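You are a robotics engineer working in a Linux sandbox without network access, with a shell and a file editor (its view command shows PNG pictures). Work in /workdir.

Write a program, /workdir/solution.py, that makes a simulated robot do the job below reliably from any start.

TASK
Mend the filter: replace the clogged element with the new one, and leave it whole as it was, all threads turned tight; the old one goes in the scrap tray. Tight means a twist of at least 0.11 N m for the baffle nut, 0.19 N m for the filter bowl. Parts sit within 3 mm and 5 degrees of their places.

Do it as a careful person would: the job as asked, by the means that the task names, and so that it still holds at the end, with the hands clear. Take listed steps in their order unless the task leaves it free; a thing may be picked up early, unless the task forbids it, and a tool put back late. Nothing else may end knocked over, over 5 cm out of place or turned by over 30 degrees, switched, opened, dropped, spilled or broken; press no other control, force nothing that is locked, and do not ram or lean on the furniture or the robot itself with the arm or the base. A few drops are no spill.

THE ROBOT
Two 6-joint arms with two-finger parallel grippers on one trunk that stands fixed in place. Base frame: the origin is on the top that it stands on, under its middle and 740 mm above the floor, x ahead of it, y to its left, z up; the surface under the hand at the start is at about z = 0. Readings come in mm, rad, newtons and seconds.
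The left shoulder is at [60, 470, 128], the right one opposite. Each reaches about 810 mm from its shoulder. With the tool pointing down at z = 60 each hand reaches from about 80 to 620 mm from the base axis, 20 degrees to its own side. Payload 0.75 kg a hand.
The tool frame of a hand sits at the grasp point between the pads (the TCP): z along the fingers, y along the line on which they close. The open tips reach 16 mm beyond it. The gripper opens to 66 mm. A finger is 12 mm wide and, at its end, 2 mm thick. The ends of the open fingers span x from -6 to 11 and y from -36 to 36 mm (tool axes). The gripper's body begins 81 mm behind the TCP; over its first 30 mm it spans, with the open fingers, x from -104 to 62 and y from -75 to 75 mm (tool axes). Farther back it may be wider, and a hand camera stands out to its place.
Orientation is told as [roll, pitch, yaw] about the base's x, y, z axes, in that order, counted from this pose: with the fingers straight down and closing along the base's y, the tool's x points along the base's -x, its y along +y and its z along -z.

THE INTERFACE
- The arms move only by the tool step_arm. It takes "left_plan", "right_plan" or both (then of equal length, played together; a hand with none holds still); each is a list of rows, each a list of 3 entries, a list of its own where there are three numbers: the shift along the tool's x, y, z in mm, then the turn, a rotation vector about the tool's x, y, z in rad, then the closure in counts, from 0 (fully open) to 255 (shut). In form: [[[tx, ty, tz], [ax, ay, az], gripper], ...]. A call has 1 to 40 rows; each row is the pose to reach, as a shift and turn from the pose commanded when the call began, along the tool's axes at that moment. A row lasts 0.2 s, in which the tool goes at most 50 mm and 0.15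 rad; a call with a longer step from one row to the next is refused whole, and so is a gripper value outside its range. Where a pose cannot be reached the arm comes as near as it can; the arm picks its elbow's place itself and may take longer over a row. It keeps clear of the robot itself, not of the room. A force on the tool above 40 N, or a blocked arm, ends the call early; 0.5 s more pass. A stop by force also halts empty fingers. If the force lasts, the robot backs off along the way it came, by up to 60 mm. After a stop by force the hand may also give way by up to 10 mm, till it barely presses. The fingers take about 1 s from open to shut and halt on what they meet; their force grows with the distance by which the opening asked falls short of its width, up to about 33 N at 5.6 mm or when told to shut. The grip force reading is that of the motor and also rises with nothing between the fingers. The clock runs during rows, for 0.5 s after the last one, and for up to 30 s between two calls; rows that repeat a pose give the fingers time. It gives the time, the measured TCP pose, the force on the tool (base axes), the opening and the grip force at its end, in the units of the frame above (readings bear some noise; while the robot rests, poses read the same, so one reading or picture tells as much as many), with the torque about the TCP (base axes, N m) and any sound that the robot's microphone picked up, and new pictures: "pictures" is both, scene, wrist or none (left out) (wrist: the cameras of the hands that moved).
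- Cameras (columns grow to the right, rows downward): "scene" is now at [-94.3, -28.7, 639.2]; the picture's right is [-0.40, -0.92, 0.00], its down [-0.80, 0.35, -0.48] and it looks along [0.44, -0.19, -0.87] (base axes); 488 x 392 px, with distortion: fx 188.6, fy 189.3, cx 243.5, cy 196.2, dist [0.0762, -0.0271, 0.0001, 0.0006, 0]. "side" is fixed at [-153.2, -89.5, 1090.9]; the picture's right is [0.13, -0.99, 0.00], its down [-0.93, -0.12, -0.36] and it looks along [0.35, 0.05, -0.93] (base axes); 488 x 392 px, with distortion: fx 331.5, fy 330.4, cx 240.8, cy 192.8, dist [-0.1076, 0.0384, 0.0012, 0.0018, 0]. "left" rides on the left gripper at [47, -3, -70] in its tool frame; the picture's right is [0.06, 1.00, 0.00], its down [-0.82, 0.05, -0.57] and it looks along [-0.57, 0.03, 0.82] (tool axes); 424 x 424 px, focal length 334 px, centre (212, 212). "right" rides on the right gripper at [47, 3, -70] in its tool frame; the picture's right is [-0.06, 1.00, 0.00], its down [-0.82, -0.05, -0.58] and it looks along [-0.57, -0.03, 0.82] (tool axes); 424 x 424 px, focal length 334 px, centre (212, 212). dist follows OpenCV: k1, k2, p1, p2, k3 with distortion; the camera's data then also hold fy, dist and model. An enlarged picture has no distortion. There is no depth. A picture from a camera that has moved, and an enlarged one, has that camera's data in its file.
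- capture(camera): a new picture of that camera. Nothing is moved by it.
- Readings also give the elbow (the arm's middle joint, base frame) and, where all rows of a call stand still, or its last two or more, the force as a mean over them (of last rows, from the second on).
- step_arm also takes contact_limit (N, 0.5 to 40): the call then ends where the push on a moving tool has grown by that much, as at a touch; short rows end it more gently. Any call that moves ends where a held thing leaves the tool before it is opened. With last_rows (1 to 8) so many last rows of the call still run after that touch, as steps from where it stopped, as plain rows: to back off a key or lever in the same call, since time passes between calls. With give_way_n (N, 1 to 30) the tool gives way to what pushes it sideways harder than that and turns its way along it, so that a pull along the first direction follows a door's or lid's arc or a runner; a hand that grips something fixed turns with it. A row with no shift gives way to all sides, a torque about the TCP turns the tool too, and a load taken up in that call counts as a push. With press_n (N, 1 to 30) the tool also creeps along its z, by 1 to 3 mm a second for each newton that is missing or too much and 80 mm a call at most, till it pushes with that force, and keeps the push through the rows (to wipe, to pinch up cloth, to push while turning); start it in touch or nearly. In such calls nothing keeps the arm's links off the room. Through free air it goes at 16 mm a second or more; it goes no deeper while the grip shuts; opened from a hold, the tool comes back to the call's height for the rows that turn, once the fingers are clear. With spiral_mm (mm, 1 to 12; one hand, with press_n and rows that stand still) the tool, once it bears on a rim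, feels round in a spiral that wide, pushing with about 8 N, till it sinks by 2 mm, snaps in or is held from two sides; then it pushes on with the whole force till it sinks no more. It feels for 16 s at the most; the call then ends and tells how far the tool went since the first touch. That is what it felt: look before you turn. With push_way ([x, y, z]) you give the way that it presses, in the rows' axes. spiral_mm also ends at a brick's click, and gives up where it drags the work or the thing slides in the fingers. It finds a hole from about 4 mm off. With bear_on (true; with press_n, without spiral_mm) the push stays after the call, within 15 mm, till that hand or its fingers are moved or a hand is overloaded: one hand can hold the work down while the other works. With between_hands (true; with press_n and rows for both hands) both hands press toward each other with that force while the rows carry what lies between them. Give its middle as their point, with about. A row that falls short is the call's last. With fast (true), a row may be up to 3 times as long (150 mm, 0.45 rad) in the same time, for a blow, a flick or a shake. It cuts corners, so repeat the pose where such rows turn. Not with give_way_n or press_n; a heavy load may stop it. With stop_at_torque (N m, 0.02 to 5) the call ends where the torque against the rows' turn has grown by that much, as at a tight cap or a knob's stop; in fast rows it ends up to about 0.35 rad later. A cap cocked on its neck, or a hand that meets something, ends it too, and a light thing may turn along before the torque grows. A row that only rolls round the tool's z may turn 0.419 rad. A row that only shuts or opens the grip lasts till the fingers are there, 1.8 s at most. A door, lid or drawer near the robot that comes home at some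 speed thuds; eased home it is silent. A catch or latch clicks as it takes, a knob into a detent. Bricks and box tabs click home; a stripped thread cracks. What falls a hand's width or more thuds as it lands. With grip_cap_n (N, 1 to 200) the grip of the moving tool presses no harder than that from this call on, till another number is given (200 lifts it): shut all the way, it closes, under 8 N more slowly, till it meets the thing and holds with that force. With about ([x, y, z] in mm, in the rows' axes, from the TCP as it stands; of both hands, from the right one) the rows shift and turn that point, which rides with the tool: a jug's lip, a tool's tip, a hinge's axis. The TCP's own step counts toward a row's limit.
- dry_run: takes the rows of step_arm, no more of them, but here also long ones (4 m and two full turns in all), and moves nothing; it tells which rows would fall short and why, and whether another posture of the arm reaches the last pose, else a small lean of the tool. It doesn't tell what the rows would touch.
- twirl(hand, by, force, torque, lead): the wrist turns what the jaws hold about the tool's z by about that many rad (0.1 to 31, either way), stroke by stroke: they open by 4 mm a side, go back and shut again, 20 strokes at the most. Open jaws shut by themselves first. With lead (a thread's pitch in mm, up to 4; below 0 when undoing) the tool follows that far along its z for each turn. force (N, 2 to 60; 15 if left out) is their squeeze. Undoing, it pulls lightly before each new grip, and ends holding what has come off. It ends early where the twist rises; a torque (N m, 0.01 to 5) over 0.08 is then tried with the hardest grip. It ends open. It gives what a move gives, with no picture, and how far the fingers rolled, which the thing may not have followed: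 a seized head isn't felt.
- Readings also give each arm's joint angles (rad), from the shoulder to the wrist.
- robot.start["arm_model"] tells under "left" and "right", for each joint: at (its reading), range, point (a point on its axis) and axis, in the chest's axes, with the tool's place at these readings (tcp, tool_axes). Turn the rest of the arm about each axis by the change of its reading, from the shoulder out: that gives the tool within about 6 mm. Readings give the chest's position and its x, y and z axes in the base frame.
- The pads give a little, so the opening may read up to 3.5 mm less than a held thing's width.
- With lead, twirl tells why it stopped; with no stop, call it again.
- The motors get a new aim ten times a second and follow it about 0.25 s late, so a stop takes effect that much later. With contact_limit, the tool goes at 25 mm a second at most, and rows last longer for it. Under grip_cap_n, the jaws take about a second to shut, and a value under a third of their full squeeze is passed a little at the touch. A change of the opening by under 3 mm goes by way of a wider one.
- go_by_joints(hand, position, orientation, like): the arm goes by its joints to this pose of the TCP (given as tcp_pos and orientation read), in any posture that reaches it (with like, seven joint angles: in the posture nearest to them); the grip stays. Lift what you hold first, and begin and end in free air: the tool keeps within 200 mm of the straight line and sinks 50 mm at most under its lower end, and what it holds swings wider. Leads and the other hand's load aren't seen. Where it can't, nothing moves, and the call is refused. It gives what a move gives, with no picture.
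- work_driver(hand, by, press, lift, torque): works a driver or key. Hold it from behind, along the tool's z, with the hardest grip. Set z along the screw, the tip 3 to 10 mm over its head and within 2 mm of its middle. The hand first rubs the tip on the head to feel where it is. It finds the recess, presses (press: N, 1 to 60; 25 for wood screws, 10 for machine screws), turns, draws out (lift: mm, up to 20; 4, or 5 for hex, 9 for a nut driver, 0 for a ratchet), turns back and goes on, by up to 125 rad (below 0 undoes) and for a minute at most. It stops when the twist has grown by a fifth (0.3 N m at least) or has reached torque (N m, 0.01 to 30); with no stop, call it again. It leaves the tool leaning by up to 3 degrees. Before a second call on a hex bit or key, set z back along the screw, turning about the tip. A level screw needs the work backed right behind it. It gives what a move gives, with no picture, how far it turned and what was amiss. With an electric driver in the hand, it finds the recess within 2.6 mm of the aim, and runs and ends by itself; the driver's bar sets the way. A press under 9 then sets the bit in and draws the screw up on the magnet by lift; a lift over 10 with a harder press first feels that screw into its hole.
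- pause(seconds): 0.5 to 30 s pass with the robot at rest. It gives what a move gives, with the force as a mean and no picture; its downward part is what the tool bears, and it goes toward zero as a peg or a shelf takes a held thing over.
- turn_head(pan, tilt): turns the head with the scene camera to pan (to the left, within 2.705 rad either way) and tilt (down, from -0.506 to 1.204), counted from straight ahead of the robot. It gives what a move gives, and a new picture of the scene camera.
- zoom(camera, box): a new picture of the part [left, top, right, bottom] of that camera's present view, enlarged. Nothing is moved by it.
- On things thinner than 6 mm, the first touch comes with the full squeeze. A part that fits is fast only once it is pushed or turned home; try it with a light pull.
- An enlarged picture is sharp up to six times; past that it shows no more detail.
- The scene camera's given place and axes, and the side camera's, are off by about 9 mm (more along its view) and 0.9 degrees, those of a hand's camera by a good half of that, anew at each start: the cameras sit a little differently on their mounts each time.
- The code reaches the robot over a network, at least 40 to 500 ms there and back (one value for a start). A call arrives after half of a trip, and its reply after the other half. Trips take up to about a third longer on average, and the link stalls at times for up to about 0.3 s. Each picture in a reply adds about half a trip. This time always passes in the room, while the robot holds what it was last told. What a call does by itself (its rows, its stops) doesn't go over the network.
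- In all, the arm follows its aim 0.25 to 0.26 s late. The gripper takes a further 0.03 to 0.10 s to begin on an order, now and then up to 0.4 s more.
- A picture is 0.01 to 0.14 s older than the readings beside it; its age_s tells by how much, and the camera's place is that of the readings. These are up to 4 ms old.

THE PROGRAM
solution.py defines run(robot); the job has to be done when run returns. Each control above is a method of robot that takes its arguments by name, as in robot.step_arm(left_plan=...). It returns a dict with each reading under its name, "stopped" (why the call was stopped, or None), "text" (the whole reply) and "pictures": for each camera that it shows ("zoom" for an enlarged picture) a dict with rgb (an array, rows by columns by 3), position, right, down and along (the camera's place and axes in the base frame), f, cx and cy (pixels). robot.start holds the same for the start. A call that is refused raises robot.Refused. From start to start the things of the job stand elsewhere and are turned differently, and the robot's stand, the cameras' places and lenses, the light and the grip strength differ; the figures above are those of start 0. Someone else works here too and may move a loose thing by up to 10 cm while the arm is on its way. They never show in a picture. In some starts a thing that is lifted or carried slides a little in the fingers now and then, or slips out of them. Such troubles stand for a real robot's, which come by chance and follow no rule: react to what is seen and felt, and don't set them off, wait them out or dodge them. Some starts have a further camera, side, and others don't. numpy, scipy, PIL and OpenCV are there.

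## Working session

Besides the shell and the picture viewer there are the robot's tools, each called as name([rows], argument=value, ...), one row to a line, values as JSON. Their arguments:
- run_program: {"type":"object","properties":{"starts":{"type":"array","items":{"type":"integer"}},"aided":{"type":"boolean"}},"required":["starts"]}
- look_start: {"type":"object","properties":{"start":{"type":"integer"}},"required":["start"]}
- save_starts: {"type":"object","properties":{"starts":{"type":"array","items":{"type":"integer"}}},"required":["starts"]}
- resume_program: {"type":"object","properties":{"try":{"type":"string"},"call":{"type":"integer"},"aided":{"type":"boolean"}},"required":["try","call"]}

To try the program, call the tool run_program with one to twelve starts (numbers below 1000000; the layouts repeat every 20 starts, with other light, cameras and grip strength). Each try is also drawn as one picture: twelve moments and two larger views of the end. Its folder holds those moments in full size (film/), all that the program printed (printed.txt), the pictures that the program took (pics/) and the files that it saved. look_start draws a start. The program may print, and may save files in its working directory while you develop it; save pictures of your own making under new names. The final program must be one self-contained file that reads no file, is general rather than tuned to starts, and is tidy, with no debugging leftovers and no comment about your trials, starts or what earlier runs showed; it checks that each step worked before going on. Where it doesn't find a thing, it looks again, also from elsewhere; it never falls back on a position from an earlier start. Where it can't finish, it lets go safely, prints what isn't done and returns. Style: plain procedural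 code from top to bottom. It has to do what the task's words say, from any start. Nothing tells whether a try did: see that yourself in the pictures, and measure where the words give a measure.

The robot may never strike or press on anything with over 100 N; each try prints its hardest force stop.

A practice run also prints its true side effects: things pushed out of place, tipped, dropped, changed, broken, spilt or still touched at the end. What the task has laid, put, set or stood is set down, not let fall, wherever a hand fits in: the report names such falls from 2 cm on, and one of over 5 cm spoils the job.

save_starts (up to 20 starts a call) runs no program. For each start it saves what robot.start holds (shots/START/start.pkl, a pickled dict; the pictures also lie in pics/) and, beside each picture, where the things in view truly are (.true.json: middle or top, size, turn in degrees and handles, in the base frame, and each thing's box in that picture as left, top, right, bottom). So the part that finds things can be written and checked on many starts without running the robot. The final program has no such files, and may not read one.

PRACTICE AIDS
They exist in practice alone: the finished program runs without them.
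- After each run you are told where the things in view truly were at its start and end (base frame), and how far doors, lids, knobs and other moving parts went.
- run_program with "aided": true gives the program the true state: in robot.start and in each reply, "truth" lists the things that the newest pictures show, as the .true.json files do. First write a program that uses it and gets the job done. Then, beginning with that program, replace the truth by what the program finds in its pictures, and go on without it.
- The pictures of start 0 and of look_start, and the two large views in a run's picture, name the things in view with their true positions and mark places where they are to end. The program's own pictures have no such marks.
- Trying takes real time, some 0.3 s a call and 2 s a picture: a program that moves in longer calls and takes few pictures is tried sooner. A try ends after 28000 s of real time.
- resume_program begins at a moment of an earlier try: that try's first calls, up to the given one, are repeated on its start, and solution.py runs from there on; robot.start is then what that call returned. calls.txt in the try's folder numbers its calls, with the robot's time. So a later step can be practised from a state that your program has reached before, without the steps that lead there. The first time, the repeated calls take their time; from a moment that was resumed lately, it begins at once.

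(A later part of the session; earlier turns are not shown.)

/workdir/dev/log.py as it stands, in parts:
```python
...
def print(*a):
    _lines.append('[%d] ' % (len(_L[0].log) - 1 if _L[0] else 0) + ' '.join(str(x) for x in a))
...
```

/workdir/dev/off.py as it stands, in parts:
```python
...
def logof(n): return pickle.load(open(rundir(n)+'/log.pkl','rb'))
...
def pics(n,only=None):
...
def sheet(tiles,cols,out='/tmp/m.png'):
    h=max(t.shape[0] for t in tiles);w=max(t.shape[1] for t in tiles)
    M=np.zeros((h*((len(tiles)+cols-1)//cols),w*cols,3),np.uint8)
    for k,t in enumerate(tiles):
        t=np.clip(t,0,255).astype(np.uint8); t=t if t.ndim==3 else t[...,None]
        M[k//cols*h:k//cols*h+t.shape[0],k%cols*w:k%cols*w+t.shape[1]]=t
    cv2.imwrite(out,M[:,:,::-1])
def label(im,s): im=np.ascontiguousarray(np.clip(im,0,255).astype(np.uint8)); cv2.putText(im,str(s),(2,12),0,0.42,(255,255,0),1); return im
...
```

```bash
cd /workdir && cat src/f.py; cat dev/dbg.py dev/log.py dev/off.py; cat tools/build.sh tools/out.sh; cat /tmp/c.py
```

```text
# ---------------------------------------------------------------- handling parts

def holder(part):
    return next((hand for hand in SIDE if arms[hand]['part'] == part), None)


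def shut_on(hand, part):
    jaws(hand, 0)
    if abs(reading(hand, 'opening') + 1 - PARTS[part]['width']) > 4:
        jaws(hand, PARTS[part]['width'] + 16)
        raise Mishap(f'the fingers missed the {part}')


def note_load(hand, part, foot, axis):
    """Remember how a part lies in the fingers."""
    p, R = tool(hand)
    arms[hand].update(part=part, foot=R.T @ (foot - p) * [1, 0, 1], axis=unit(R.T @ axis * [1, 0, 1]))
    table['parts'][part] = None


def look_at_load(hand):
    """See how the held part lies now, for it may have slid. Gives its foot."""
    arm, cam, (p, R) = arms[hand], hand_view(hand), tool(hand)
    for wide in (1, 2):
        freedoms = wide * np.array(shifts(4 * R[:, 0], 8 * R[:, 2]) + [[0, 0, 0, *(0.15 * R[:, 1])]])
        match, foot, axis = fit_part(cam, arm['part'], p + R @ arm['foot'], R @ arm['axis'], freedoms)
        print('load', '%.2f' % match, R.T @ (foot - p), 'tilt %.1f' % np.degrees((R.T @ axis)[0]), err(arm['part'], foot, axis))  # DBG
        if match > GOOD_MATCH:
            note_load(hand, arm['part'], foot, axis)
            break
    return p + R @ arm['foot']


def carrying(hand, foot, yaw):
    """The tool pose at which the held part stands upright with its foot at a place."""
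    arm = arms[hand]
    R = down(yaw, np.arctan2(-arm['axis'][0], -arm['axis'][2]))
    return foot - R @ arm['foot'], R


def let_go(hand):
    arm, (p, R) = arms[hand], tool(hand)
    part, arm['part'] = arm['part'], None
    table['parts'][part] = (p + R @ arm['foot'], UP)
    ease(hand)
    jaws(hand, PARTS[part]['width'] + 16)


def pick_up(part, target):
    """Take a loose part, looking at it again at each stage of the way. Gives the hand that holds it."""
    if holder(part):
        return holder(part)
    if not table['parts'][part]:
        search(part)
    hand, yaw, lean = choose_grasp(part, target)
    (foot, axis), R, grip = table['parts'][part], down(yaw, lean), PARTS[part]['grip']
    travel(hand, foot + grip * axis - R[:, 2] * (safe_height(hand) - foot[2] - grip) / np.cos(lean), R)
    jaws(hand, PARTS[part]['width'] + 16)
    for span, back in ((28, PARTS[part]['height'] - grip + 28), (7, 0), (4, None)):
        match, foot, axis = fit_part(hand_view(hand), part, foot, axis, sideways(span))
        print('see', part, '%.2f' % match, foot, err(part, foot, axis))  # DBG
        if match < GOOD_MATCH:
            table['parts'][part] = None
            raise Mishap(f'the {part} is not where it was')
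        if back is not None:
            go(hand, foot + grip * axis - back * R[:, 2], R, 12, within=2 if back else 1.5)
    shut_on(hand, part)
    note_load(hand, part, foot, axis)
    return hand


def set_down(hand, place, yaw):
    """Stand the held part on a place."""
    part = arms[hand]['part']
    go(hand, *carrying(hand, place + 25 * UP, yaw), 15, within=3)
    look_at_load(hand)
    go(hand, *carrying(hand, place + 5 * UP, yaw), 8, within=3)
    touch_down(hand)
    show(hand, 'down', part)  # DBG
    let_go(hand)
    table['parts'][part] = (at_height(table['parts'][part][0], place[2]), UP)
    rise(hand, safe_height(hand))


def seat(hand, yaw):
    """Lower the held part onto the filter until it has dropped over the stud, spigot or neck."""
    arm, middle = arms[hand], table['filter']
    shape = PARTS[arm['part']]
    travel(hand, *carrying(hand, at_height(middle, 124), yaw))
    look_at_load(hand)
    for z in np.arange(118, shape['rim'] + 8, -18):
        go(hand, *carrying(hand, at_height(middle, z), yaw), 6, within=1.5)
    for tries in range(14):
        aim = middle + 0.75 * np.sqrt(max(tries - 1, 0)) * flat(2.4 * tries)
        look_at_load(hand)
        go(hand, *carrying(hand, at_height(aim, shape['rim'] + 3), yaw), 5, within=1.5)
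        centre(hand, arm['foot'], aim)
        touch_down(hand)
        foot = look_at_load(hand)
        show(hand, 'seat %d foot %s' % (tries, foot - middle), arm['part'])  # DBG
        if foot[2] < (shape['start'] + shape['rim']) / 2 - 0.5 and length((foot - middle)[:2]) < 3:
            return
        move(hand, *carrying(hand, at_height(foot, max(foot[2], shape['rim']) + 5), yaw), 5, free=False)
    raise Mishap(f"the {arm['part']} did not drop onto its seat")


def grip_on_filter(hand, part, z, yaw):
    """Take a fresh, centred grip on a threaded part whose foot is at height z."""
    jaws(hand, PARTS[part]['width'] + 15)
    go(hand, at_height(table['filter'], z + PARTS[part]['grip']), down(yaw), 10)
    shut_on(hand, part)


def height_on_filter(hand, part):
    """The height of a part's foot on the filter, as the open hand around it sees it."""
    shape = PARTS[part]
    guess = at_height(table['filter'], (shape['home'] + shape['rim']) / 2)
    match, foot, _ = fit_part(hand_view(hand), part, guess, UP, sideways(0.5) + shifts(9 * UP))
    print('height', part, '%.2f' % match, foot - table['filter'], err(part, foot, UP))  # DBG
    if match < GOOD_MATCH:
        table['parts'][part] = None
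        raise Mishap(f'the {part} is not on the filter')
    return foot[2]


def unscrew(hand, part):
    """Turn a part loose, stroke by stroke, until a light pull lifts it."""
    shape, middle = PARTS[part], table['filter']
    first, last = stroke_yaws(hand, part)
    z, gain = shape['home'], shape['pitch'] * STROKE / (2 * np.pi)
    for _ in range(int(2.5 * (shape['start'] - z) / gain)):
        grip_on_filter(hand, part, z, first)
        z = min(z + gain, shape['start'])
        move(hand, at_height(middle, z + shape['grip']), down(last), free=False)
        show(hand, 'undo', part)  # DBG
        p, R = tool(hand)
        move(hand, p + 7 * UP, R, free=False)
        if tool(hand)[0][2] > p[2] + 4.5 and reading(hand, 'contact_force')[2] > -9:
            show(hand, 'free after %d' % (_ + 1), part)  # DBG
            note_load(hand, part, tool(hand)[0] - shape['grip'] * UP, UP)
            return
        print('   pull %.1f' % (tool(hand)[0][2] - p[2]), reading(hand, 'contact_force')[2])  # DBG
        move(hand, p, R, free=False)
    jaws(hand, WIDE_OPEN)
    raise Mishap(f'the {part} does not come loose')


def tighten(hand, part):
    """Roll on in small steps; tells whether the twist rose well past what is asked."""
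    tight, twists = PARTS[part]['tight'], []
    while len(twists) < 12 and max(twists, default=0) < 2 * tight + 0.06:
        nudge(hand, 5, 0.05)
        twists.append(reading(hand, 'ft_torque')[2])
    print('tighten', twists)  # DBG
    return max(twists) > 1.2 * tight + 0.06


def screw_on(hand, part, yaws):
    """Turn a seated part down, stroke by stroke, until it is tight; tells whether it got there."""
    shape, turned = PARTS[part], 0
    lead = shape['pitch'] / (2 * np.pi)
    thread = (shape['start'] - shape['home']) / lead
    while turned < 1.6 * thread:
        grip_on_filter(hand, part, max(shape['start'] - turned * lead, shape['home']), yaws[1])
        roll = arms[hand]['q'][5]
        z = max(shape['start'] - (turned + STROKE) * lead, shape['home']) - (turned < 5)
        stopped = move(hand, at_height(table['filter'], z + shape['grip']), down(yaws[0]), free=False,
                       stop_at_torque=0.06 + shape['tight'] / 2)
        turned += max(arms[hand]['q'][5] - roll, 0.5)
        show(hand, 'screw %.1f' % turned, part)  # DBG
        if stopped or turned > thread + STROKE:
            grip_on_filter(hand, part, max(shape['start'] - turned * lead, shape['home']), yaws[1])
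            if tighten(hand, part):
                jaws(hand, shape['width'] + 15)
                return height_on_filter(hand, part) < shape['home'] + 2.5
    return False


# ---------------------------------------------------------------- the job

def take_off(part):
    hand = min(SIDE, key=lambda h: reach(h, table['filter']) - 0.05 * reach(h, table['tray'][0]))
    R = down(heading(hand, table['filter']))
    travel(hand, table['filter'], R)
    jaws(hand, PARTS[part]['width'] + 15)
    go(hand, at_height(table['filter'], PARTS[part]['home'] + PARTS[part]['grip'] + 40), R, 10, within=2)
    unscrew(hand, part)


def lay_aside(part):
    hand = holder(part) or min(SIDE, key=lambda h: reach(h, table['filter']))
    hand = pick_up(part, free_spot(hand, part))
    spot = free_spot(hand, part)
    yaw = best_yaw(free_space(part), hand, part, spot, 0)[1]
    travel(hand, *carrying(hand, spot, yaw))
    set_down(hand, spot, yaw)


def scrap(part):
    place = at_height(table['tray'][0], TRAY_FLOOR)
    hand = pick_up(part, place)
    lean = np.arctan2(-arms[hand]['axis'][0], -arms[hand]['axis'][2])
    yaw = best_yaw(free_space(part), hand, part, place, lean)[1]
    travel(hand, *carrying(hand, place, yaw))
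    go(hand, *carrying(hand, place + 38 * UP, yaw), 15, within=3)
    cam = hand_view(hand)
    u, v = project(cam, [place + r * flat(a) for r in (20, 32) for a in np.arange(0, 6.2, 0.2)])
    red = map_coordinates(np.float32(redness(cam)), [v, u], order=0) > 0
    bare = map_coordinates(balanced(cam).min(2), [v, u], order=0) > 0.7
    print('tray', red.mean(), bare.mean(), tr('scrap tray'), place)  # DBG
    if red.mean() < 0.15 or (bare & ~red).mean() > 0.05:
        map_table()
        raise Mishap('the scrap tray is not where it was')
    set_down(hand, place, yaw)


def install(part):
    shape, place = PARTS[part], at_height(table['filter'], PARTS[part]['start'])
    hand = pick_up(part, place)
    if 'pitch' in shape:
        yaws = stroke_yaws(hand, part)
        seat(hand, yaws[1])
        let_go(hand)
        if not screw_on(hand, part, yaws):
            unscrew(hand, part)
            raise Mishap(f'the {part} did not screw down tight')
    else:
        lean = np.arctan2(-arms[hand]['axis'][0], -arms[hand]['axis'][2])
        seat(hand, best_yaw(free_space(part), hand, part, place, lean)[1])
        let_go(hand)
        if height_on_filter(hand, part) > shape['home'] + 3:
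            raise Mishap(f'the {part} does not sit on its seat')
    rise(hand, safe_height(hand))


def attempt(step, *arguments):
    """Do a step, trying again after a mishap."""
    for tries_left in range(5, -1, -1):
        try:
            print('==', step.__name__, arguments, link['reply']['t'])  # DBG
            dbg_state(step.__name__, arguments)  # DBG
            return step(*arguments)
        except Mishap as mishap:
            if not tries_left:
                raise
            print(f'Trying again: {mishap}.')


def run(robot):
    connect(robot)
    steps = [('find the filter', survey), ('calibrate the right arm', calibrate, 'right'),
             ('calibrate the left arm', calibrate, 'left'),
             ('unscrew the bowl', take_off, BOWL), ('lay the bowl aside', lay_aside, BOWL),
             ('unscrew the nut', take_off, NUT), ('lay the nut aside', lay_aside, NUT),
             ('put the clogged element in the tray', scrap, OLD), ('fit the new element', install, NEW),
             ('screw the nut on', install, NUT), ('screw the bowl on', install, BOWL)]
    steps = dbg_resume(steps)  # DBG
    try:
        while steps:
            attempt(*steps[0][1:])
            steps.pop(0)
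    except (Mishap, robot.Refused) as mishap:
        print(f"Stopped: {mishap}. Not done: {', '.join(step[0] for step in steps)}.")
    for hand in SIDE:
        park(hand)
    if not steps:
        print('The filter is mended.')
RESUME = None
def dbg_reply(r):
    extra = [l[:150] for l in r['text'].split('\n') if not l.startswith(('left_', 'right_', 't:', 'chest', 'head pan', 'left joints', 'right joints'))]
    if extra and 'torque grew' not in extra[0]: print('   >>', extra)
def truth(r=None):
    out = {}
    for name, kw, d in link['robot'].log:
        out.update({t['name']: t for t in d.get('truth', []) if 'centre' in t})
        if 'F0' not in link and BOWL in out: link['F0'] = np.array(out[BOWL]['centre']) * [1, 1, 0]
    return out
def tr(name):
    t = truth().get(name)
    return (t['centre'][:2], t['yaw'], t['tilt'], t['foot_top_z'][0]) if t else ''
def err(part, foot, axis):
    t = truth().get(part)
    return 'err %s tilt %d' % ((foot + axis * PARTS[part]['height'] / 2 - table['filter'] + link['F0'] - t['centre']).round(1), t['tilt']) if t else ''
def show(h, tag='', name=None):
    r = link['reply']; p, R = tool(h)
    print(tag, 'p', (p - table['filter']).round(1), 'Fz', r[h + '_contact_force'][2], 'Tz', r[h + '_ft_torque'][2], 'op', r[h + '_opening'], r[h + '_grasp_force'], tr(name) if tag.startswith('seat') else '')
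def dbg_state(name, arguments):
    import copy
    truth(); link['robot'].note('state', step=(name, arguments), arms=copy.deepcopy(arms), table=copy.deepcopy(table), F0=link.get('F0'))
def dbg_resume(steps):
    if not RESUME: return steps
    import pickle, zlib, base64
    st = pickle.loads(zlib.decompress(base64.b64decode(RESUME))); arms.update(st['arms']); table.update(st['table'])
    if st['F0'] is not None: link['F0'] = st['F0']
    while (steps[0][1].__name__, tuple(steps[0][2:])) != st['step']: steps.pop(0)
    return steps

# ---- development logging wrapper ----
import pickle as _pk, traceback as _tb, builtins as _bi
class _Log:
    def __init__(s, robot):
        s.r = robot; s.start = robot.start; s.Refused = robot.Refused; s.log = []
        s._add('start', {}, robot.start)
    def _add(s, name, kw, rep):
        d = {k: v for k, v in rep.items() if k != 'pictures'}
        d['pictures'] = {c: {k: v for k, v in p.items() if k != 'rgb'} for c, p in rep.get('pictures', {}).items()}
        s.log.append((name, kw, d))
    def note(s, tag, **kw):
        s.log[-1][2].setdefault('notes', []).append((tag, kw))
    def __getattr__(s, name):
        def f(**kw):
            try:
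                rep = getattr(s.r, name)(**kw)
            except s.r.Refused as e:
                s._add(name, kw, {'text': 'REFUSED ' + str(e)}); raise
            s._add(name, kw, rep)
            return rep
        return f
_lines = []
_L = [None]
def print(*a):
    _lines.append('[%d] ' % (len(_L[0].log) - 1 if _L[0] else 0) + ' '.join(str(x) for x in a))
_run = run
def run(robot):
    import numpy
    numpy.set_printoptions(precision=2, suppress=True, linewidth=160)
    L = _L[0] = _Log(robot)
    try:
        _run(L)
    except Exception:
        print(_tb.format_exc())
    _pk.dump(L.log, open('log.pkl', 'wb'))
    open('out.txt', 'w').write('\n'.join(_lines) + '\n')
    _bi.print(('\n'.join(_lines[-1:]))[-120:])
import pickle,glob,json,sys,os,time
for f in sorted(glob.glob('/workdir/src/*.py')): exec(compile(''.join(l if '# DBG' not in l else '\n' for l in open(f)),f,'exec'))
np.set_printoptions(precision=2,suppress=True,linewidth=170)
def rundir(n): return n if isinstance(n,str) else glob.glob('/workdir/runs/%03d_*'%n)[0] if isinstance(n,int) else glob.glob('/workdir/runs/%03d_start%d'%n)[0]
def rundirs(*ns): return [d for n in ns for d in sorted(glob.glob('/workdir/runs/%03d_*'%n),key=lambda d:int(d.split('start')[1].split('_')[0]))]
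def logof(n): return pickle.load(open(rundir(n)+'/log.pkl','rb'))
class Lazy(dict):
    pass
def pics(n,only=None):
    L=logof(n); out=[]; files={}
    for f in sorted(glob.glob(rundir(n)+'/pics/*.png'),key=lambda f:int(f.split('/')[-1].split('_')[0])): files.setdefault(f.split('_')[-1][:-4],[]).append(f)
    last=None;T={}
    for i,(name,kw,r) in enumerate(L):
        if 'left_tcp_pos' in r: last=r
        T=dict(T,**{t['name']:t for t in r.get('truth',[]) if 'centre' in t})
        for c,p in r['pictures'].items():
            p=dict(p); f=files[c].pop(0); p['file']=f; p['kw']=kw; p['T']=T
            if only is None or only(i,c): p['rgb']=cv2.imread(f)[:,:,::-1].copy(); out.append((i,c,p,last))
    return out
def notes(n,tag): return [(i,kw) for i,(_,_,r) in enumerate(logof(n)) for t,kw in r.get('notes',[]) if t==tag]
def setup(n=None):
    for h in SIDE: arms[h]=dict(cal=np.zeros(16),views=[],load=None,lead=FRICTION_LEAD.copy(),grip=0)
    if n is not None:
        st=logof(n)[0][2]; take_reply(st)
        for h in SIDE:
            c=st['pictures'][h]; p,R=tool(h); arms[h]['mount']=(R.T@(c['position']-p),turn(turn_vector(R.T@camera_axes(c))))
        for i,k in notes(n,'cal'): arms[k.get('hand',k.get('h'))]['cal']=k['cal']
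def sheet(tiles,cols,out='/tmp/m.png'):
    h=max(t.shape[0] for t in tiles);w=max(t.shape[1] for t in tiles)
    M=np.zeros((h*((len(tiles)+cols-1)//cols),w*cols,3),np.uint8)
    for k,t in enumerate(tiles):
        t=np.clip(t,0,255).astype(np.uint8); t=t if t.ndim==3 else t[...,None]
        M[k//cols*h:k//cols*h+t.shape[0],k%cols*w:k%cols*w+t.shape[1]]=t
    cv2.imwrite(out,M[:,:,::-1])
def label(im,s): im=np.ascontiguousarray(np.clip(im,0,255).astype(np.uint8)); cv2.putText(im,str(s),(2,12),0,0.42,(255,255,0),1); return im
def draw(cam,part,foot,axis,s='',size=200,g=0.7):
    pts,_=outline(cam,part,foot,axis); uv=project(cam,pts).T; c=(uv.max(0)+uv.min(0))/2; w=np.ptp(uv,axis=0).max()*1.35; k=size/w
    M=np.array([[k,0,size/2-k*c[0]],[0,k,size/2-k*c[1]]]); im=cv2.warpAffine((255*(cam['rgb']/255.)**g).astype(np.uint8),M,(size,size),flags=cv2.INTER_CUBIC)
    for p in np.round(uv*k+M[:,2]).astype(int): im[p[1],p[0]]=(0,255,0)
    return label(im,s)
def tfoot(t): return np.array([*t['centre'][:2],t['foot_top_z'][0]],float)
#!/bin/bash
cd /workdir; tools/mk.sh src/*.py dev/dbg.py "$@"
#!/bin/bash
cd /workdir; d=$(ls -d runs/$1* | tail -1); echo $d; sed 's/ t [0-9.]*//; s/\.0\b//g; s/  */ /g; s/, /,/g; s/\[ /[/g' $d/out.txt
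exec(open('/workdir/dev/off.py').read())
tiles=[]
for d in rundirs(12,13):
    setup(); take_reply(logof(d)[0][2]); Z=[p for i,c,p,r in pics(d,lambda i,c:c=='zoom')]; T=Z[0]['T']; F=tfoot(T[BOWL])*[1,1,0]; asked=[]
    def head_view(p,times): asked.append(p); return Z[3] if length(p-F)<60 else Z[4] if length(p-tfoot(T[NEW]))<50 else Z[0]
    def overview(): return Z[0]
    t0=time.time(); table['filter'],table['yaw']=find_filter(Z[0]); t1=time.time()
    table['parts'] = {part: (at_height(table['filter'], PARTS[part]['home']), UP) for part in (BOWL, NUT, OLD)}; table['parts'][NEW]=None
    small=map_table(); e=table['filter']-F
    finds=[examine(head_view(p,6),NEW,p,40) for p in small]
    print(d[-7:],len(asked)-len(small),e,'%.3f'%table['yaw'],'tray',table['tray'][0]-e-tfoot(T['scrap tray']),round((np.degrees(table['tray'][1])-T['scrap tray']['yaw']+90)%180-90),[f and ('%.2f'%f[0],f[1]-e-tfoot(T[NEW])) for f in finds],'%.1f'%(t1-t0))
    im=plan_view(Z[0],MAP_MIDDLE,MAP_HALF,0,1/CELL); H=heights(NEW); im[H>0]=im[H>0]*0.6+[0,100,0]
    hand=min(SIDE, key=lambda h: reach(h, table['filter']) - 0.05 * reach(h, table['tray'][0]))
    for part in (BOWL,NUT):
        s=free_spot(hand,part); table['parts'][part]=(s,UP); im[length(MAP-s)<PARTS[part]['radius']]=(255,0,255)
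    tiles.append(label(cv2.resize(im[::-1,::-1][20:190],None,fx=1.7,fy=1.7),d[-7:]))
    if any(finds):
        table['parts'][OLD]=None; table['parts'][NEW]=[f for f in finds if f][0][1:]; t0=time.time(); h,y,l=choose_grasp(NEW,at_height(table['filter'],58)); print('      ',h,'%.1f'%(y-heading(h,table['parts'][NEW][0])),l,'%.2f'%best_yaw(free_space(NEW),h,NEW,table['parts'][NEW][0],l)[0],'%.1fs'%(time.time()-t0))
sheet(tiles,5)
```

```bash
cd /workdir && sed -i "s/'tray',table\['tray'\]\[0\]-e-tfoot(T\['scrap tray'\]),round((np.degrees(table\['tray'\]\[1\])-T\['scrap tray'\]\['yaw'\]+90)%180-90)/'tray',(table['tray'][0]-e-tfoot(T['scrap tray']),round((np.degrees(table['tray'][1])-T['scrap tray']['yaw']+90)%180-90)) if 'scrap tray' in T else ''/" /tmp/c.py && python /tmp/c.py
```

```text
_start0 1 [5.23 0.95 0.  ] 0.018 tray (array([ 4.4 , -0.79,  0.  ]), 0) [None, None, None] 0.1
_start1 1 [-0.64  2.9   0.  ] 0.002 tray (array([-2.79, -0.46,  0.  ]), 0) [None, None, None] 0.1
_start2 1 [13.13  1.34  0.  ] 0.009 tray (array([-7.64, -2.3 ,  0.  ]), -1) [('0.72', array([-2.02, -0.19,  0.  ])), None, None, None, None] 0.1
       left 0.3 0 0.01 0.9s
_start3 1 [ 9.51 12.51  0.  ] -0.005 tray (array([-0.9 ,  0.47,  0.  ]), 0) [None, ('0.71', array([-1.06, -0.25,  0.  ]))] 0.1
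       right 0.6 0.2 0.02 0.8s
_start4 1 [8.99 5.08 0.  ] 0.013 tray (array([2.65, 1.73, 0.  ]), 0) [None, ('0.74', array([-3.28, -0.11,  0.  ]))] 0.1
       left -0.0 0 0.00 0.7s
_start5 1 [-6.05 11.71  0.  ] 0.010 tray (array([1.45, 4.09, 0.  ]), 0) [None, None, ('0.75', array([-0.02, -3.22,  0.  ]))] 0.1
       left -0.0 0 0.00 0.8s
_start6 1 [-16.31  -5.87   0.  ] -0.011 tray  [None, None, ('0.71', array([-1.32, -3.78,  0.  ])), None] 0.1
       left -0.0 0 0.00 0.8s
_start7 1 [-16.53  17.9    0.  ] 0.011 tray (array([ 4.53, -3.9 ,  0.  ]), 1) [None, None, ('0.70', array([-2.06,  7.9 ,  0.  ])), None] 0.1
       left -0.6 0 0.02 0.9s
_start8 1 [-4.3  13.03  0.  ] -0.003 tray (array([-2.47,  3.1 ,  0.  ]), 0) [None, ('0.70', array([ 0.44, -3.56,  0.  ]))] 0.1
       left -0.0 0 0.00 0.8s
_start9 1 [19.77 -6.97  0.  ] 0.016 tray (array([3.14, 3.91, 0.  ]), 1) [None] 0.1
start10 1 [3.98 3.76 0.  ] 0.002 tray (array([ 0.44, -0.28,  0.  ]), 0) [None] 0.1
start11 1 [ 14.94 -10.41   0.  ] -0.010 tray (array([-5.94, -7.59,  0.  ]), -2) [None, ('0.75', array([2.65, 1.87, 0.  ])), None, None] 0.1
       left -0.0 0 0.00 0.9s
start12 1 [-9.07 -5.81  0.  ] 0.012 tray (array([-4.39,  2.97,  0.  ]), 1) [None, None] 0.1
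start13 1 [  8.46 -13.39   0.  ] -0.013 tray (array([-1.3 ,  0.99,  0.  ]), 0) [None, None, None] 0.1
start14 1 [12.39 -0.38  0.  ] 0.006 tray (array([-1.39,  5.38,  0.  ]), -1) [('0.66', array([ 0.06, -3.85,  0.  ])), None] 0.1
       left -0.0 0 0.00 0.8s
start15 1 [3.98 0.96 0.  ] 0.018 tray (array([-6.58,  1.24,  0.  ]), 1) [None, None, ('0.71', array([1.52, 0.19, 0.  ]))] 0.1
       right -0.0 0.2 0.01 0.7s
start16 1 [-15.98  -8.94   0.  ] -0.005 tray (array([-3.14,  5.26,  0.  ]), -1) [None, ('0.66', array([ 2.8, -0.6,  0. ])), None] 0.1
       left -0.0 0 0.00 0.8s
start17 1 [1.81 3.39 0.  ] 0.011 tray (array([ 3.25, -2.19,  0.  ]), 1) [None, None, ('0.73', array([-1.12,  0.23,  0.  ]))] 0.1
       left -0.0 0 0.00 0.7s
start18 1 [-12.07  -8.73   0.  ] 0.002 tray  [None, None, ('0.66', array([-0.15, -0.9 ,  0.  ]))] 0.1
       left 0.3 0 0.01 0.8s
start19 1 [4.76 7.93 0.  ] 0.008 tray (array([2.41, 2.48, 0.  ]), 1) [None, ('0.72', array([-1.18, -1.15,  0.  ]))] 0.1
       left -0.0 0 0.00 0.7s
```

View /tmp/m.png

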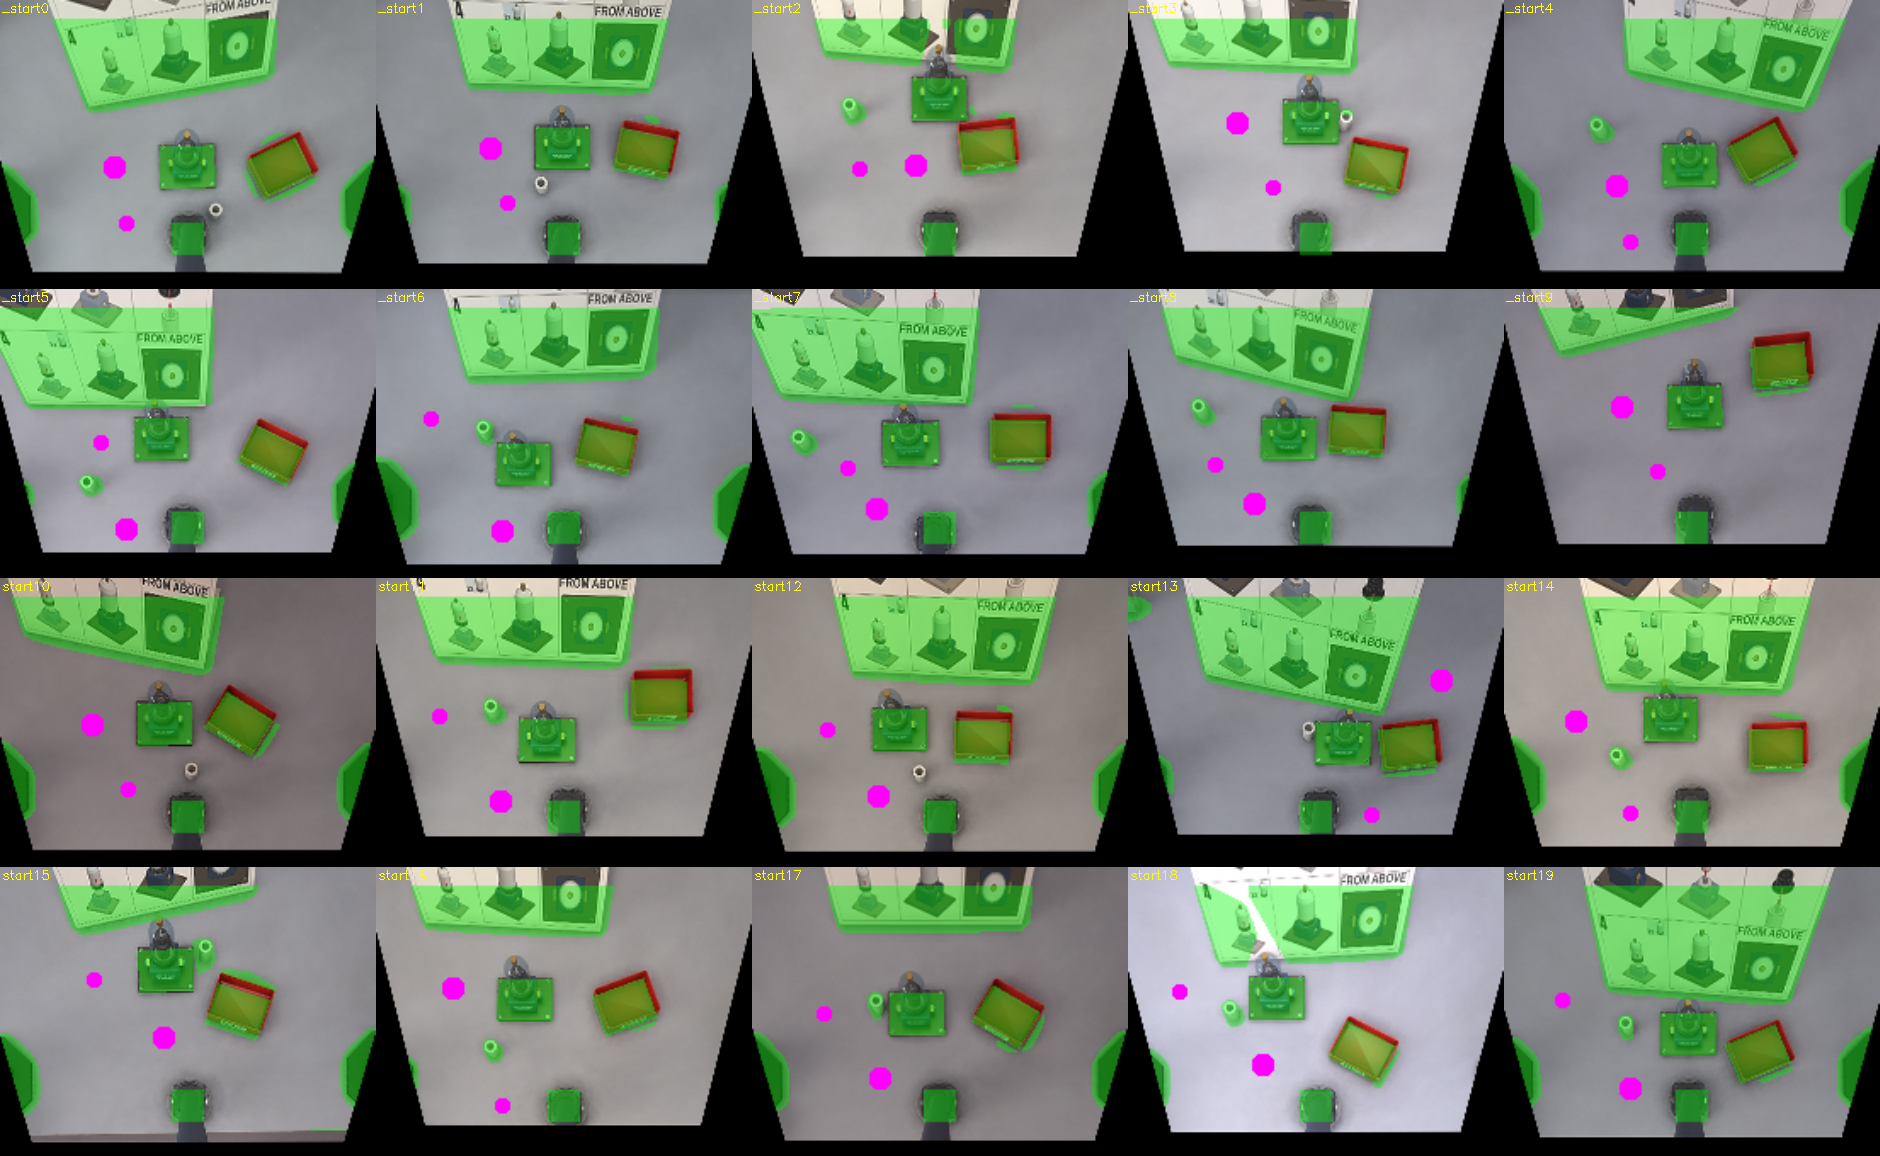

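```bash
cd /workdir; ls runs/012_start0 runs/012_start0/film | head -40
```

```text
runs/012_start0:
calls.txt
film
film.png
log.pkl
out.txt
pics
printed.txt
solution.py

runs/012_start0/film:
00_0s.png
01_7s.png
02_25s.png
03_40s.png
04_52s.png
05_66s.png
06_85s.png
07_98s.png
08_111s.png
09_124s.png
10_147s.png
11_157s.png
```

View /workdir/runs/012_start0/film.png

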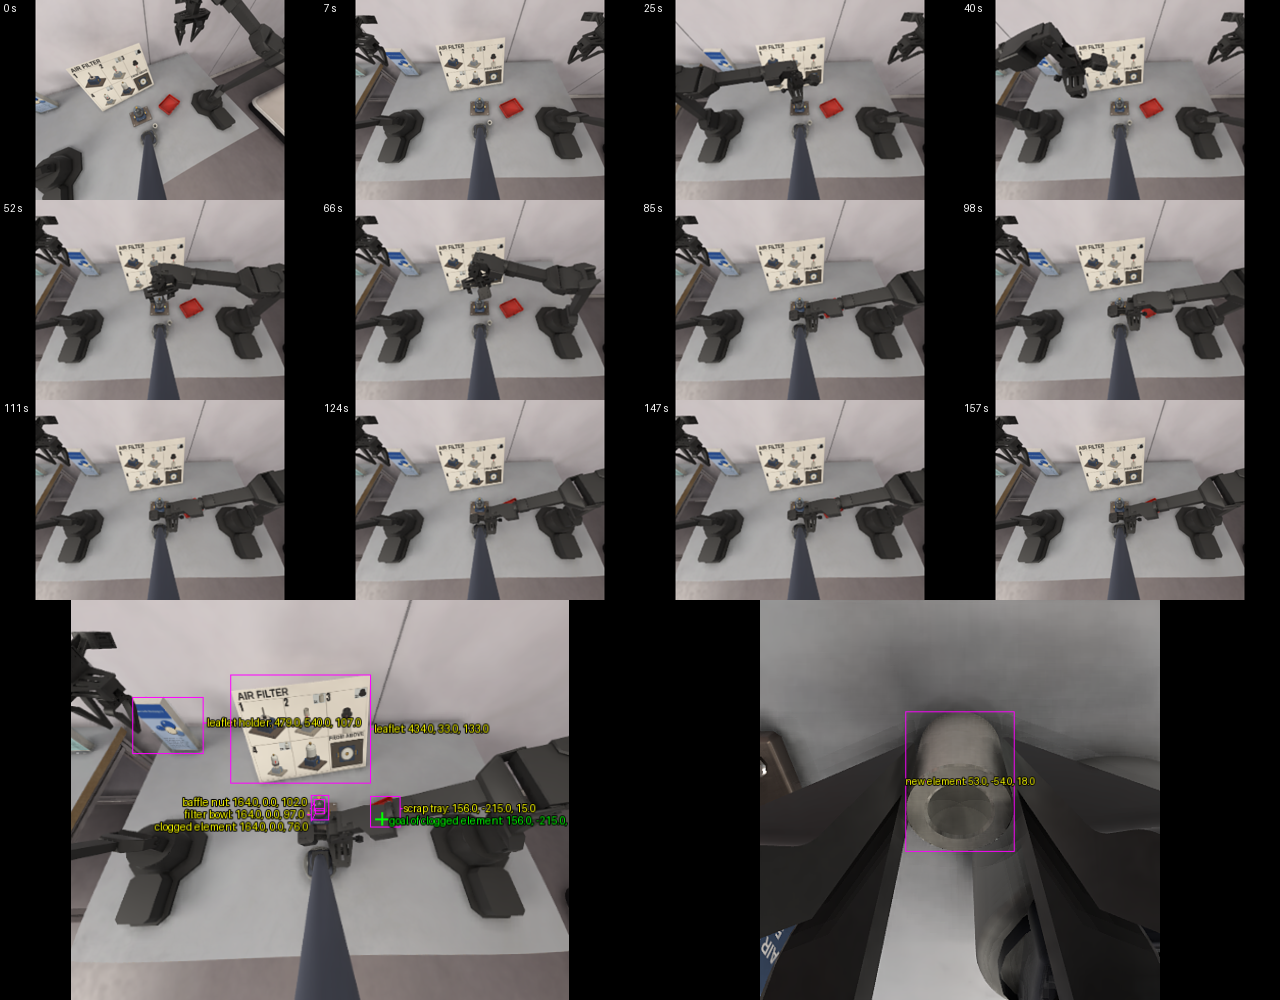

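```bash
cd /workdir && python - <<'E'
import cv2,json,numpy as np
im=cv2.imread('start0/pics/000_side.png'); print(im.shape); cv2.imwrite('/tmp/m.png',cv2.resize(im,None,fx=2,fy=2,interpolation=cv2.INTER_CUBIC))
print(open('start0/pics/000_side.json').read()[:600])
E
python - <<'E'
exec(open('/workdir/dev/off.py').read())
L=logof((12,0))
for i in range(0,12):
    for c,p in L[i][2]['pictures'].items(): print(i,L[i][0],L[i][1] if L[i][0]!='step_arm' else '',c,p['position'])
for i,(n,k,r) in enumerate(L):
    if 'body' in r['text']: print(i,[l for l in r['text'].split('\n') if 'body' in l],r['right_tcp_pos'],r['right_orientation'])
E
```

```text
(392, 488, 3)
{"position": [-153.2, -89.5, 1090.9], "right": [0.1312, -0.9913, 0.0], "down": [-0.9267, -0.1227, -0.3553], "along": [0.3522, 0.0466, -0.9348], "f": 331.5, "cx": 240.8, "cy": 192.8, "fy": 330.4, "dist": [-0.1076, 0.0384, 0.0012, 0.0018, 0], "model": "radial", "age_s": 0.069}
0 start {} scene [-94.3 -28.7 639.2]
0 start {} right [ 248.6 -344.9  428.1]
0 start {} left [254.7 467.4 395.4]
0 start {} side [-153.2  -89.5 1090.9]
6 turn_head {'pan': 0.0, 'tilt': 1.1} scene [-91.   -0.1 636.8]
7 zoom {'camera': 'scene', 'box': [121, 94, 365, 290]} zoom [-91.   -0.1 636.8]
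8 zoom {'camera': 'scene', 'box': [215, 140, 363, 259]} zoom [-91.   -0.1 636.8]
9 zoom {'camera': 'scene', 'box': [124, 140, 272, 259]} zoom [-91.   -0.1 636.8]
10 zoom {'camera': 'scene', 'box': [203, 181, 284, 246]} zoom [-91.   -0.1 636.8]
11 zoom {'camera': 'scene', 'box': [222, 210, 303, 275]} zoom [-91.   -0.1 636.8]
89 ["right hand out of reach, approached as far as the arm can: row 1 (row 1: the arm would meet the robot's body; short by 7.0 mm and 0.017 rad)"] [68.1, -70.9, 23.3] [-0.042, 0.064, 1.565]
91 ["right hand out of reach, approached as far as the arm can: row 1 (row 1: the arm would meet the robot's body; short by 3.0 mm and 0.0 rad)"] [68.1, -70.9, 23.2] [-0.042, 0.064, 1.565]
92 ["right hand out of reach, approached as far as the arm can: row 2 (row 2: the arm would meet the robot's body; short by 3.0 mm and 0.0 rad)"] [68.2, -70.9, 23.1] [-0.042, 0.064, 1.567]
93 ["right hand out of reach, approached as far as the arm can: row 1 (row 1: the arm would meet the robot's body; short by 3.0 mm and 0.017 rad)"] [68.2, -70.9, 23.1] [-0.042, 0.064, 1.567]
120 ["right hand out of reach, approached as far as the arm can: row 4 (row 4: the arm would meet the robot's body; short by 4.0 mm and 0.0 rad)"] [69.9, -65.8, 30.0] [-0.043, 0.058, 1.555]
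121 ["right hand out of reach, approached as far as the arm can: row 1 (row 1: the arm would meet the robot's body; short by 11.0 mm and 0.017 rad)"] [70.0, -65.9, 29.7] [-0.043, 0.058, 1.555]
122 ["right hand out of reach, approached as far as the arm can: row 1 (row 1: the arm would meet the robot's body; short by 5.0 mm and 0.0 rad)"] [70.0, -66.0, 29.5] [-0.044, 0.059, 1.555]
123 ["right hand out of reach, approached as far as the arm can: row 1 (row 1: the arm would meet the robot's body; short by 6.0 mm and 0.0 rad)"] [69.9, -66.0, 29.4] [-0.044, 0.059, 1.555]
124 ["right hand out of reach, approached as far as the arm can: row 1 (row 1: the arm would meet the robot's body; short by 5.0 mm and 0.0 rad)"] [70.0, -66.1, 29.3] [-0.044, 0.059, 1.555]
125 ["right hand out of reach, approached as far as the arm can: row 1 (row 1: the arm would meet the robot's body; short by 4.0 mm and 0.0 rad)"] [70.0, -66.2, 29.1] [-0.044, 0.059, 1.555]
```

View /tmp/m.png

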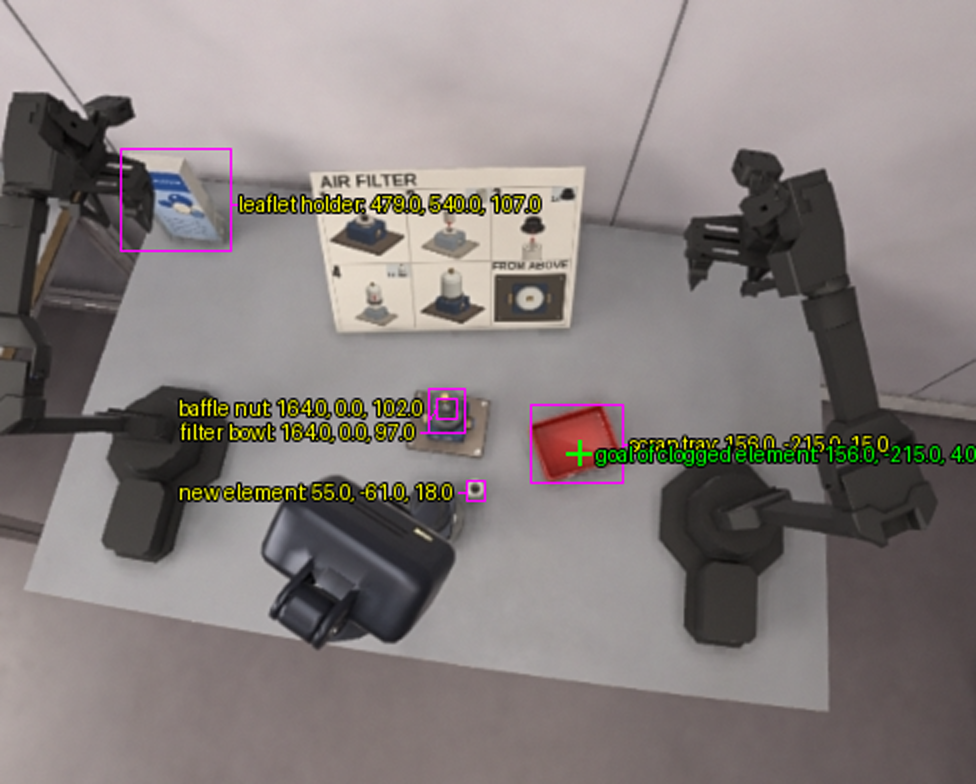

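```bash
cd /workdir && python - <<'E'
exec(open('/workdir/dev/off.py').read())
P=pics((12,0))
print([(i,c) for i,c,p,r in P])
sel=[p for i,c,p,r in P if (c=='zoom' and i in(11,)) or (c!='zoom' and i in (17,19,39,41,43))]
sel+= [p for i,c,p,r in P if i>50][:2]
sheet([label(255*(p['rgb']/255)**.6,p['file'][-14:]) for p in sel],4)
E
```

```text
[(0, 'scene'), (0, 'right'), (0, 'left'), (0, 'side'), (6, 'scene'), (7, 'zoom'), (8, 'zoom'), (9, 'zoom'), (10, 'zoom'), (11, 'zoom'), (14, 'left'), (16, 'left'), (18, 'left'), (20, 'left'), (22, 'left'), (24, 'left'), (26, 'left'), (31, 'right'), (33, 'right'), (35, 'right'), (37, 'right'), (39, 'right'), (41, 'right'), (43, 'right'), (48, 'right'), (49, 'right'), (55, 'right'), (65, 'right'), (67, 'right'), (69, 'right'), (71, 'right'), (73, 'right'), (75, 'right'), (83, 'right'), (95, 'right'), (97, 'right'), (99, 'right'), (101, 'right'), (103, 'right'), (105, 'right'), (114, 'right'), (127, 'right')]
```

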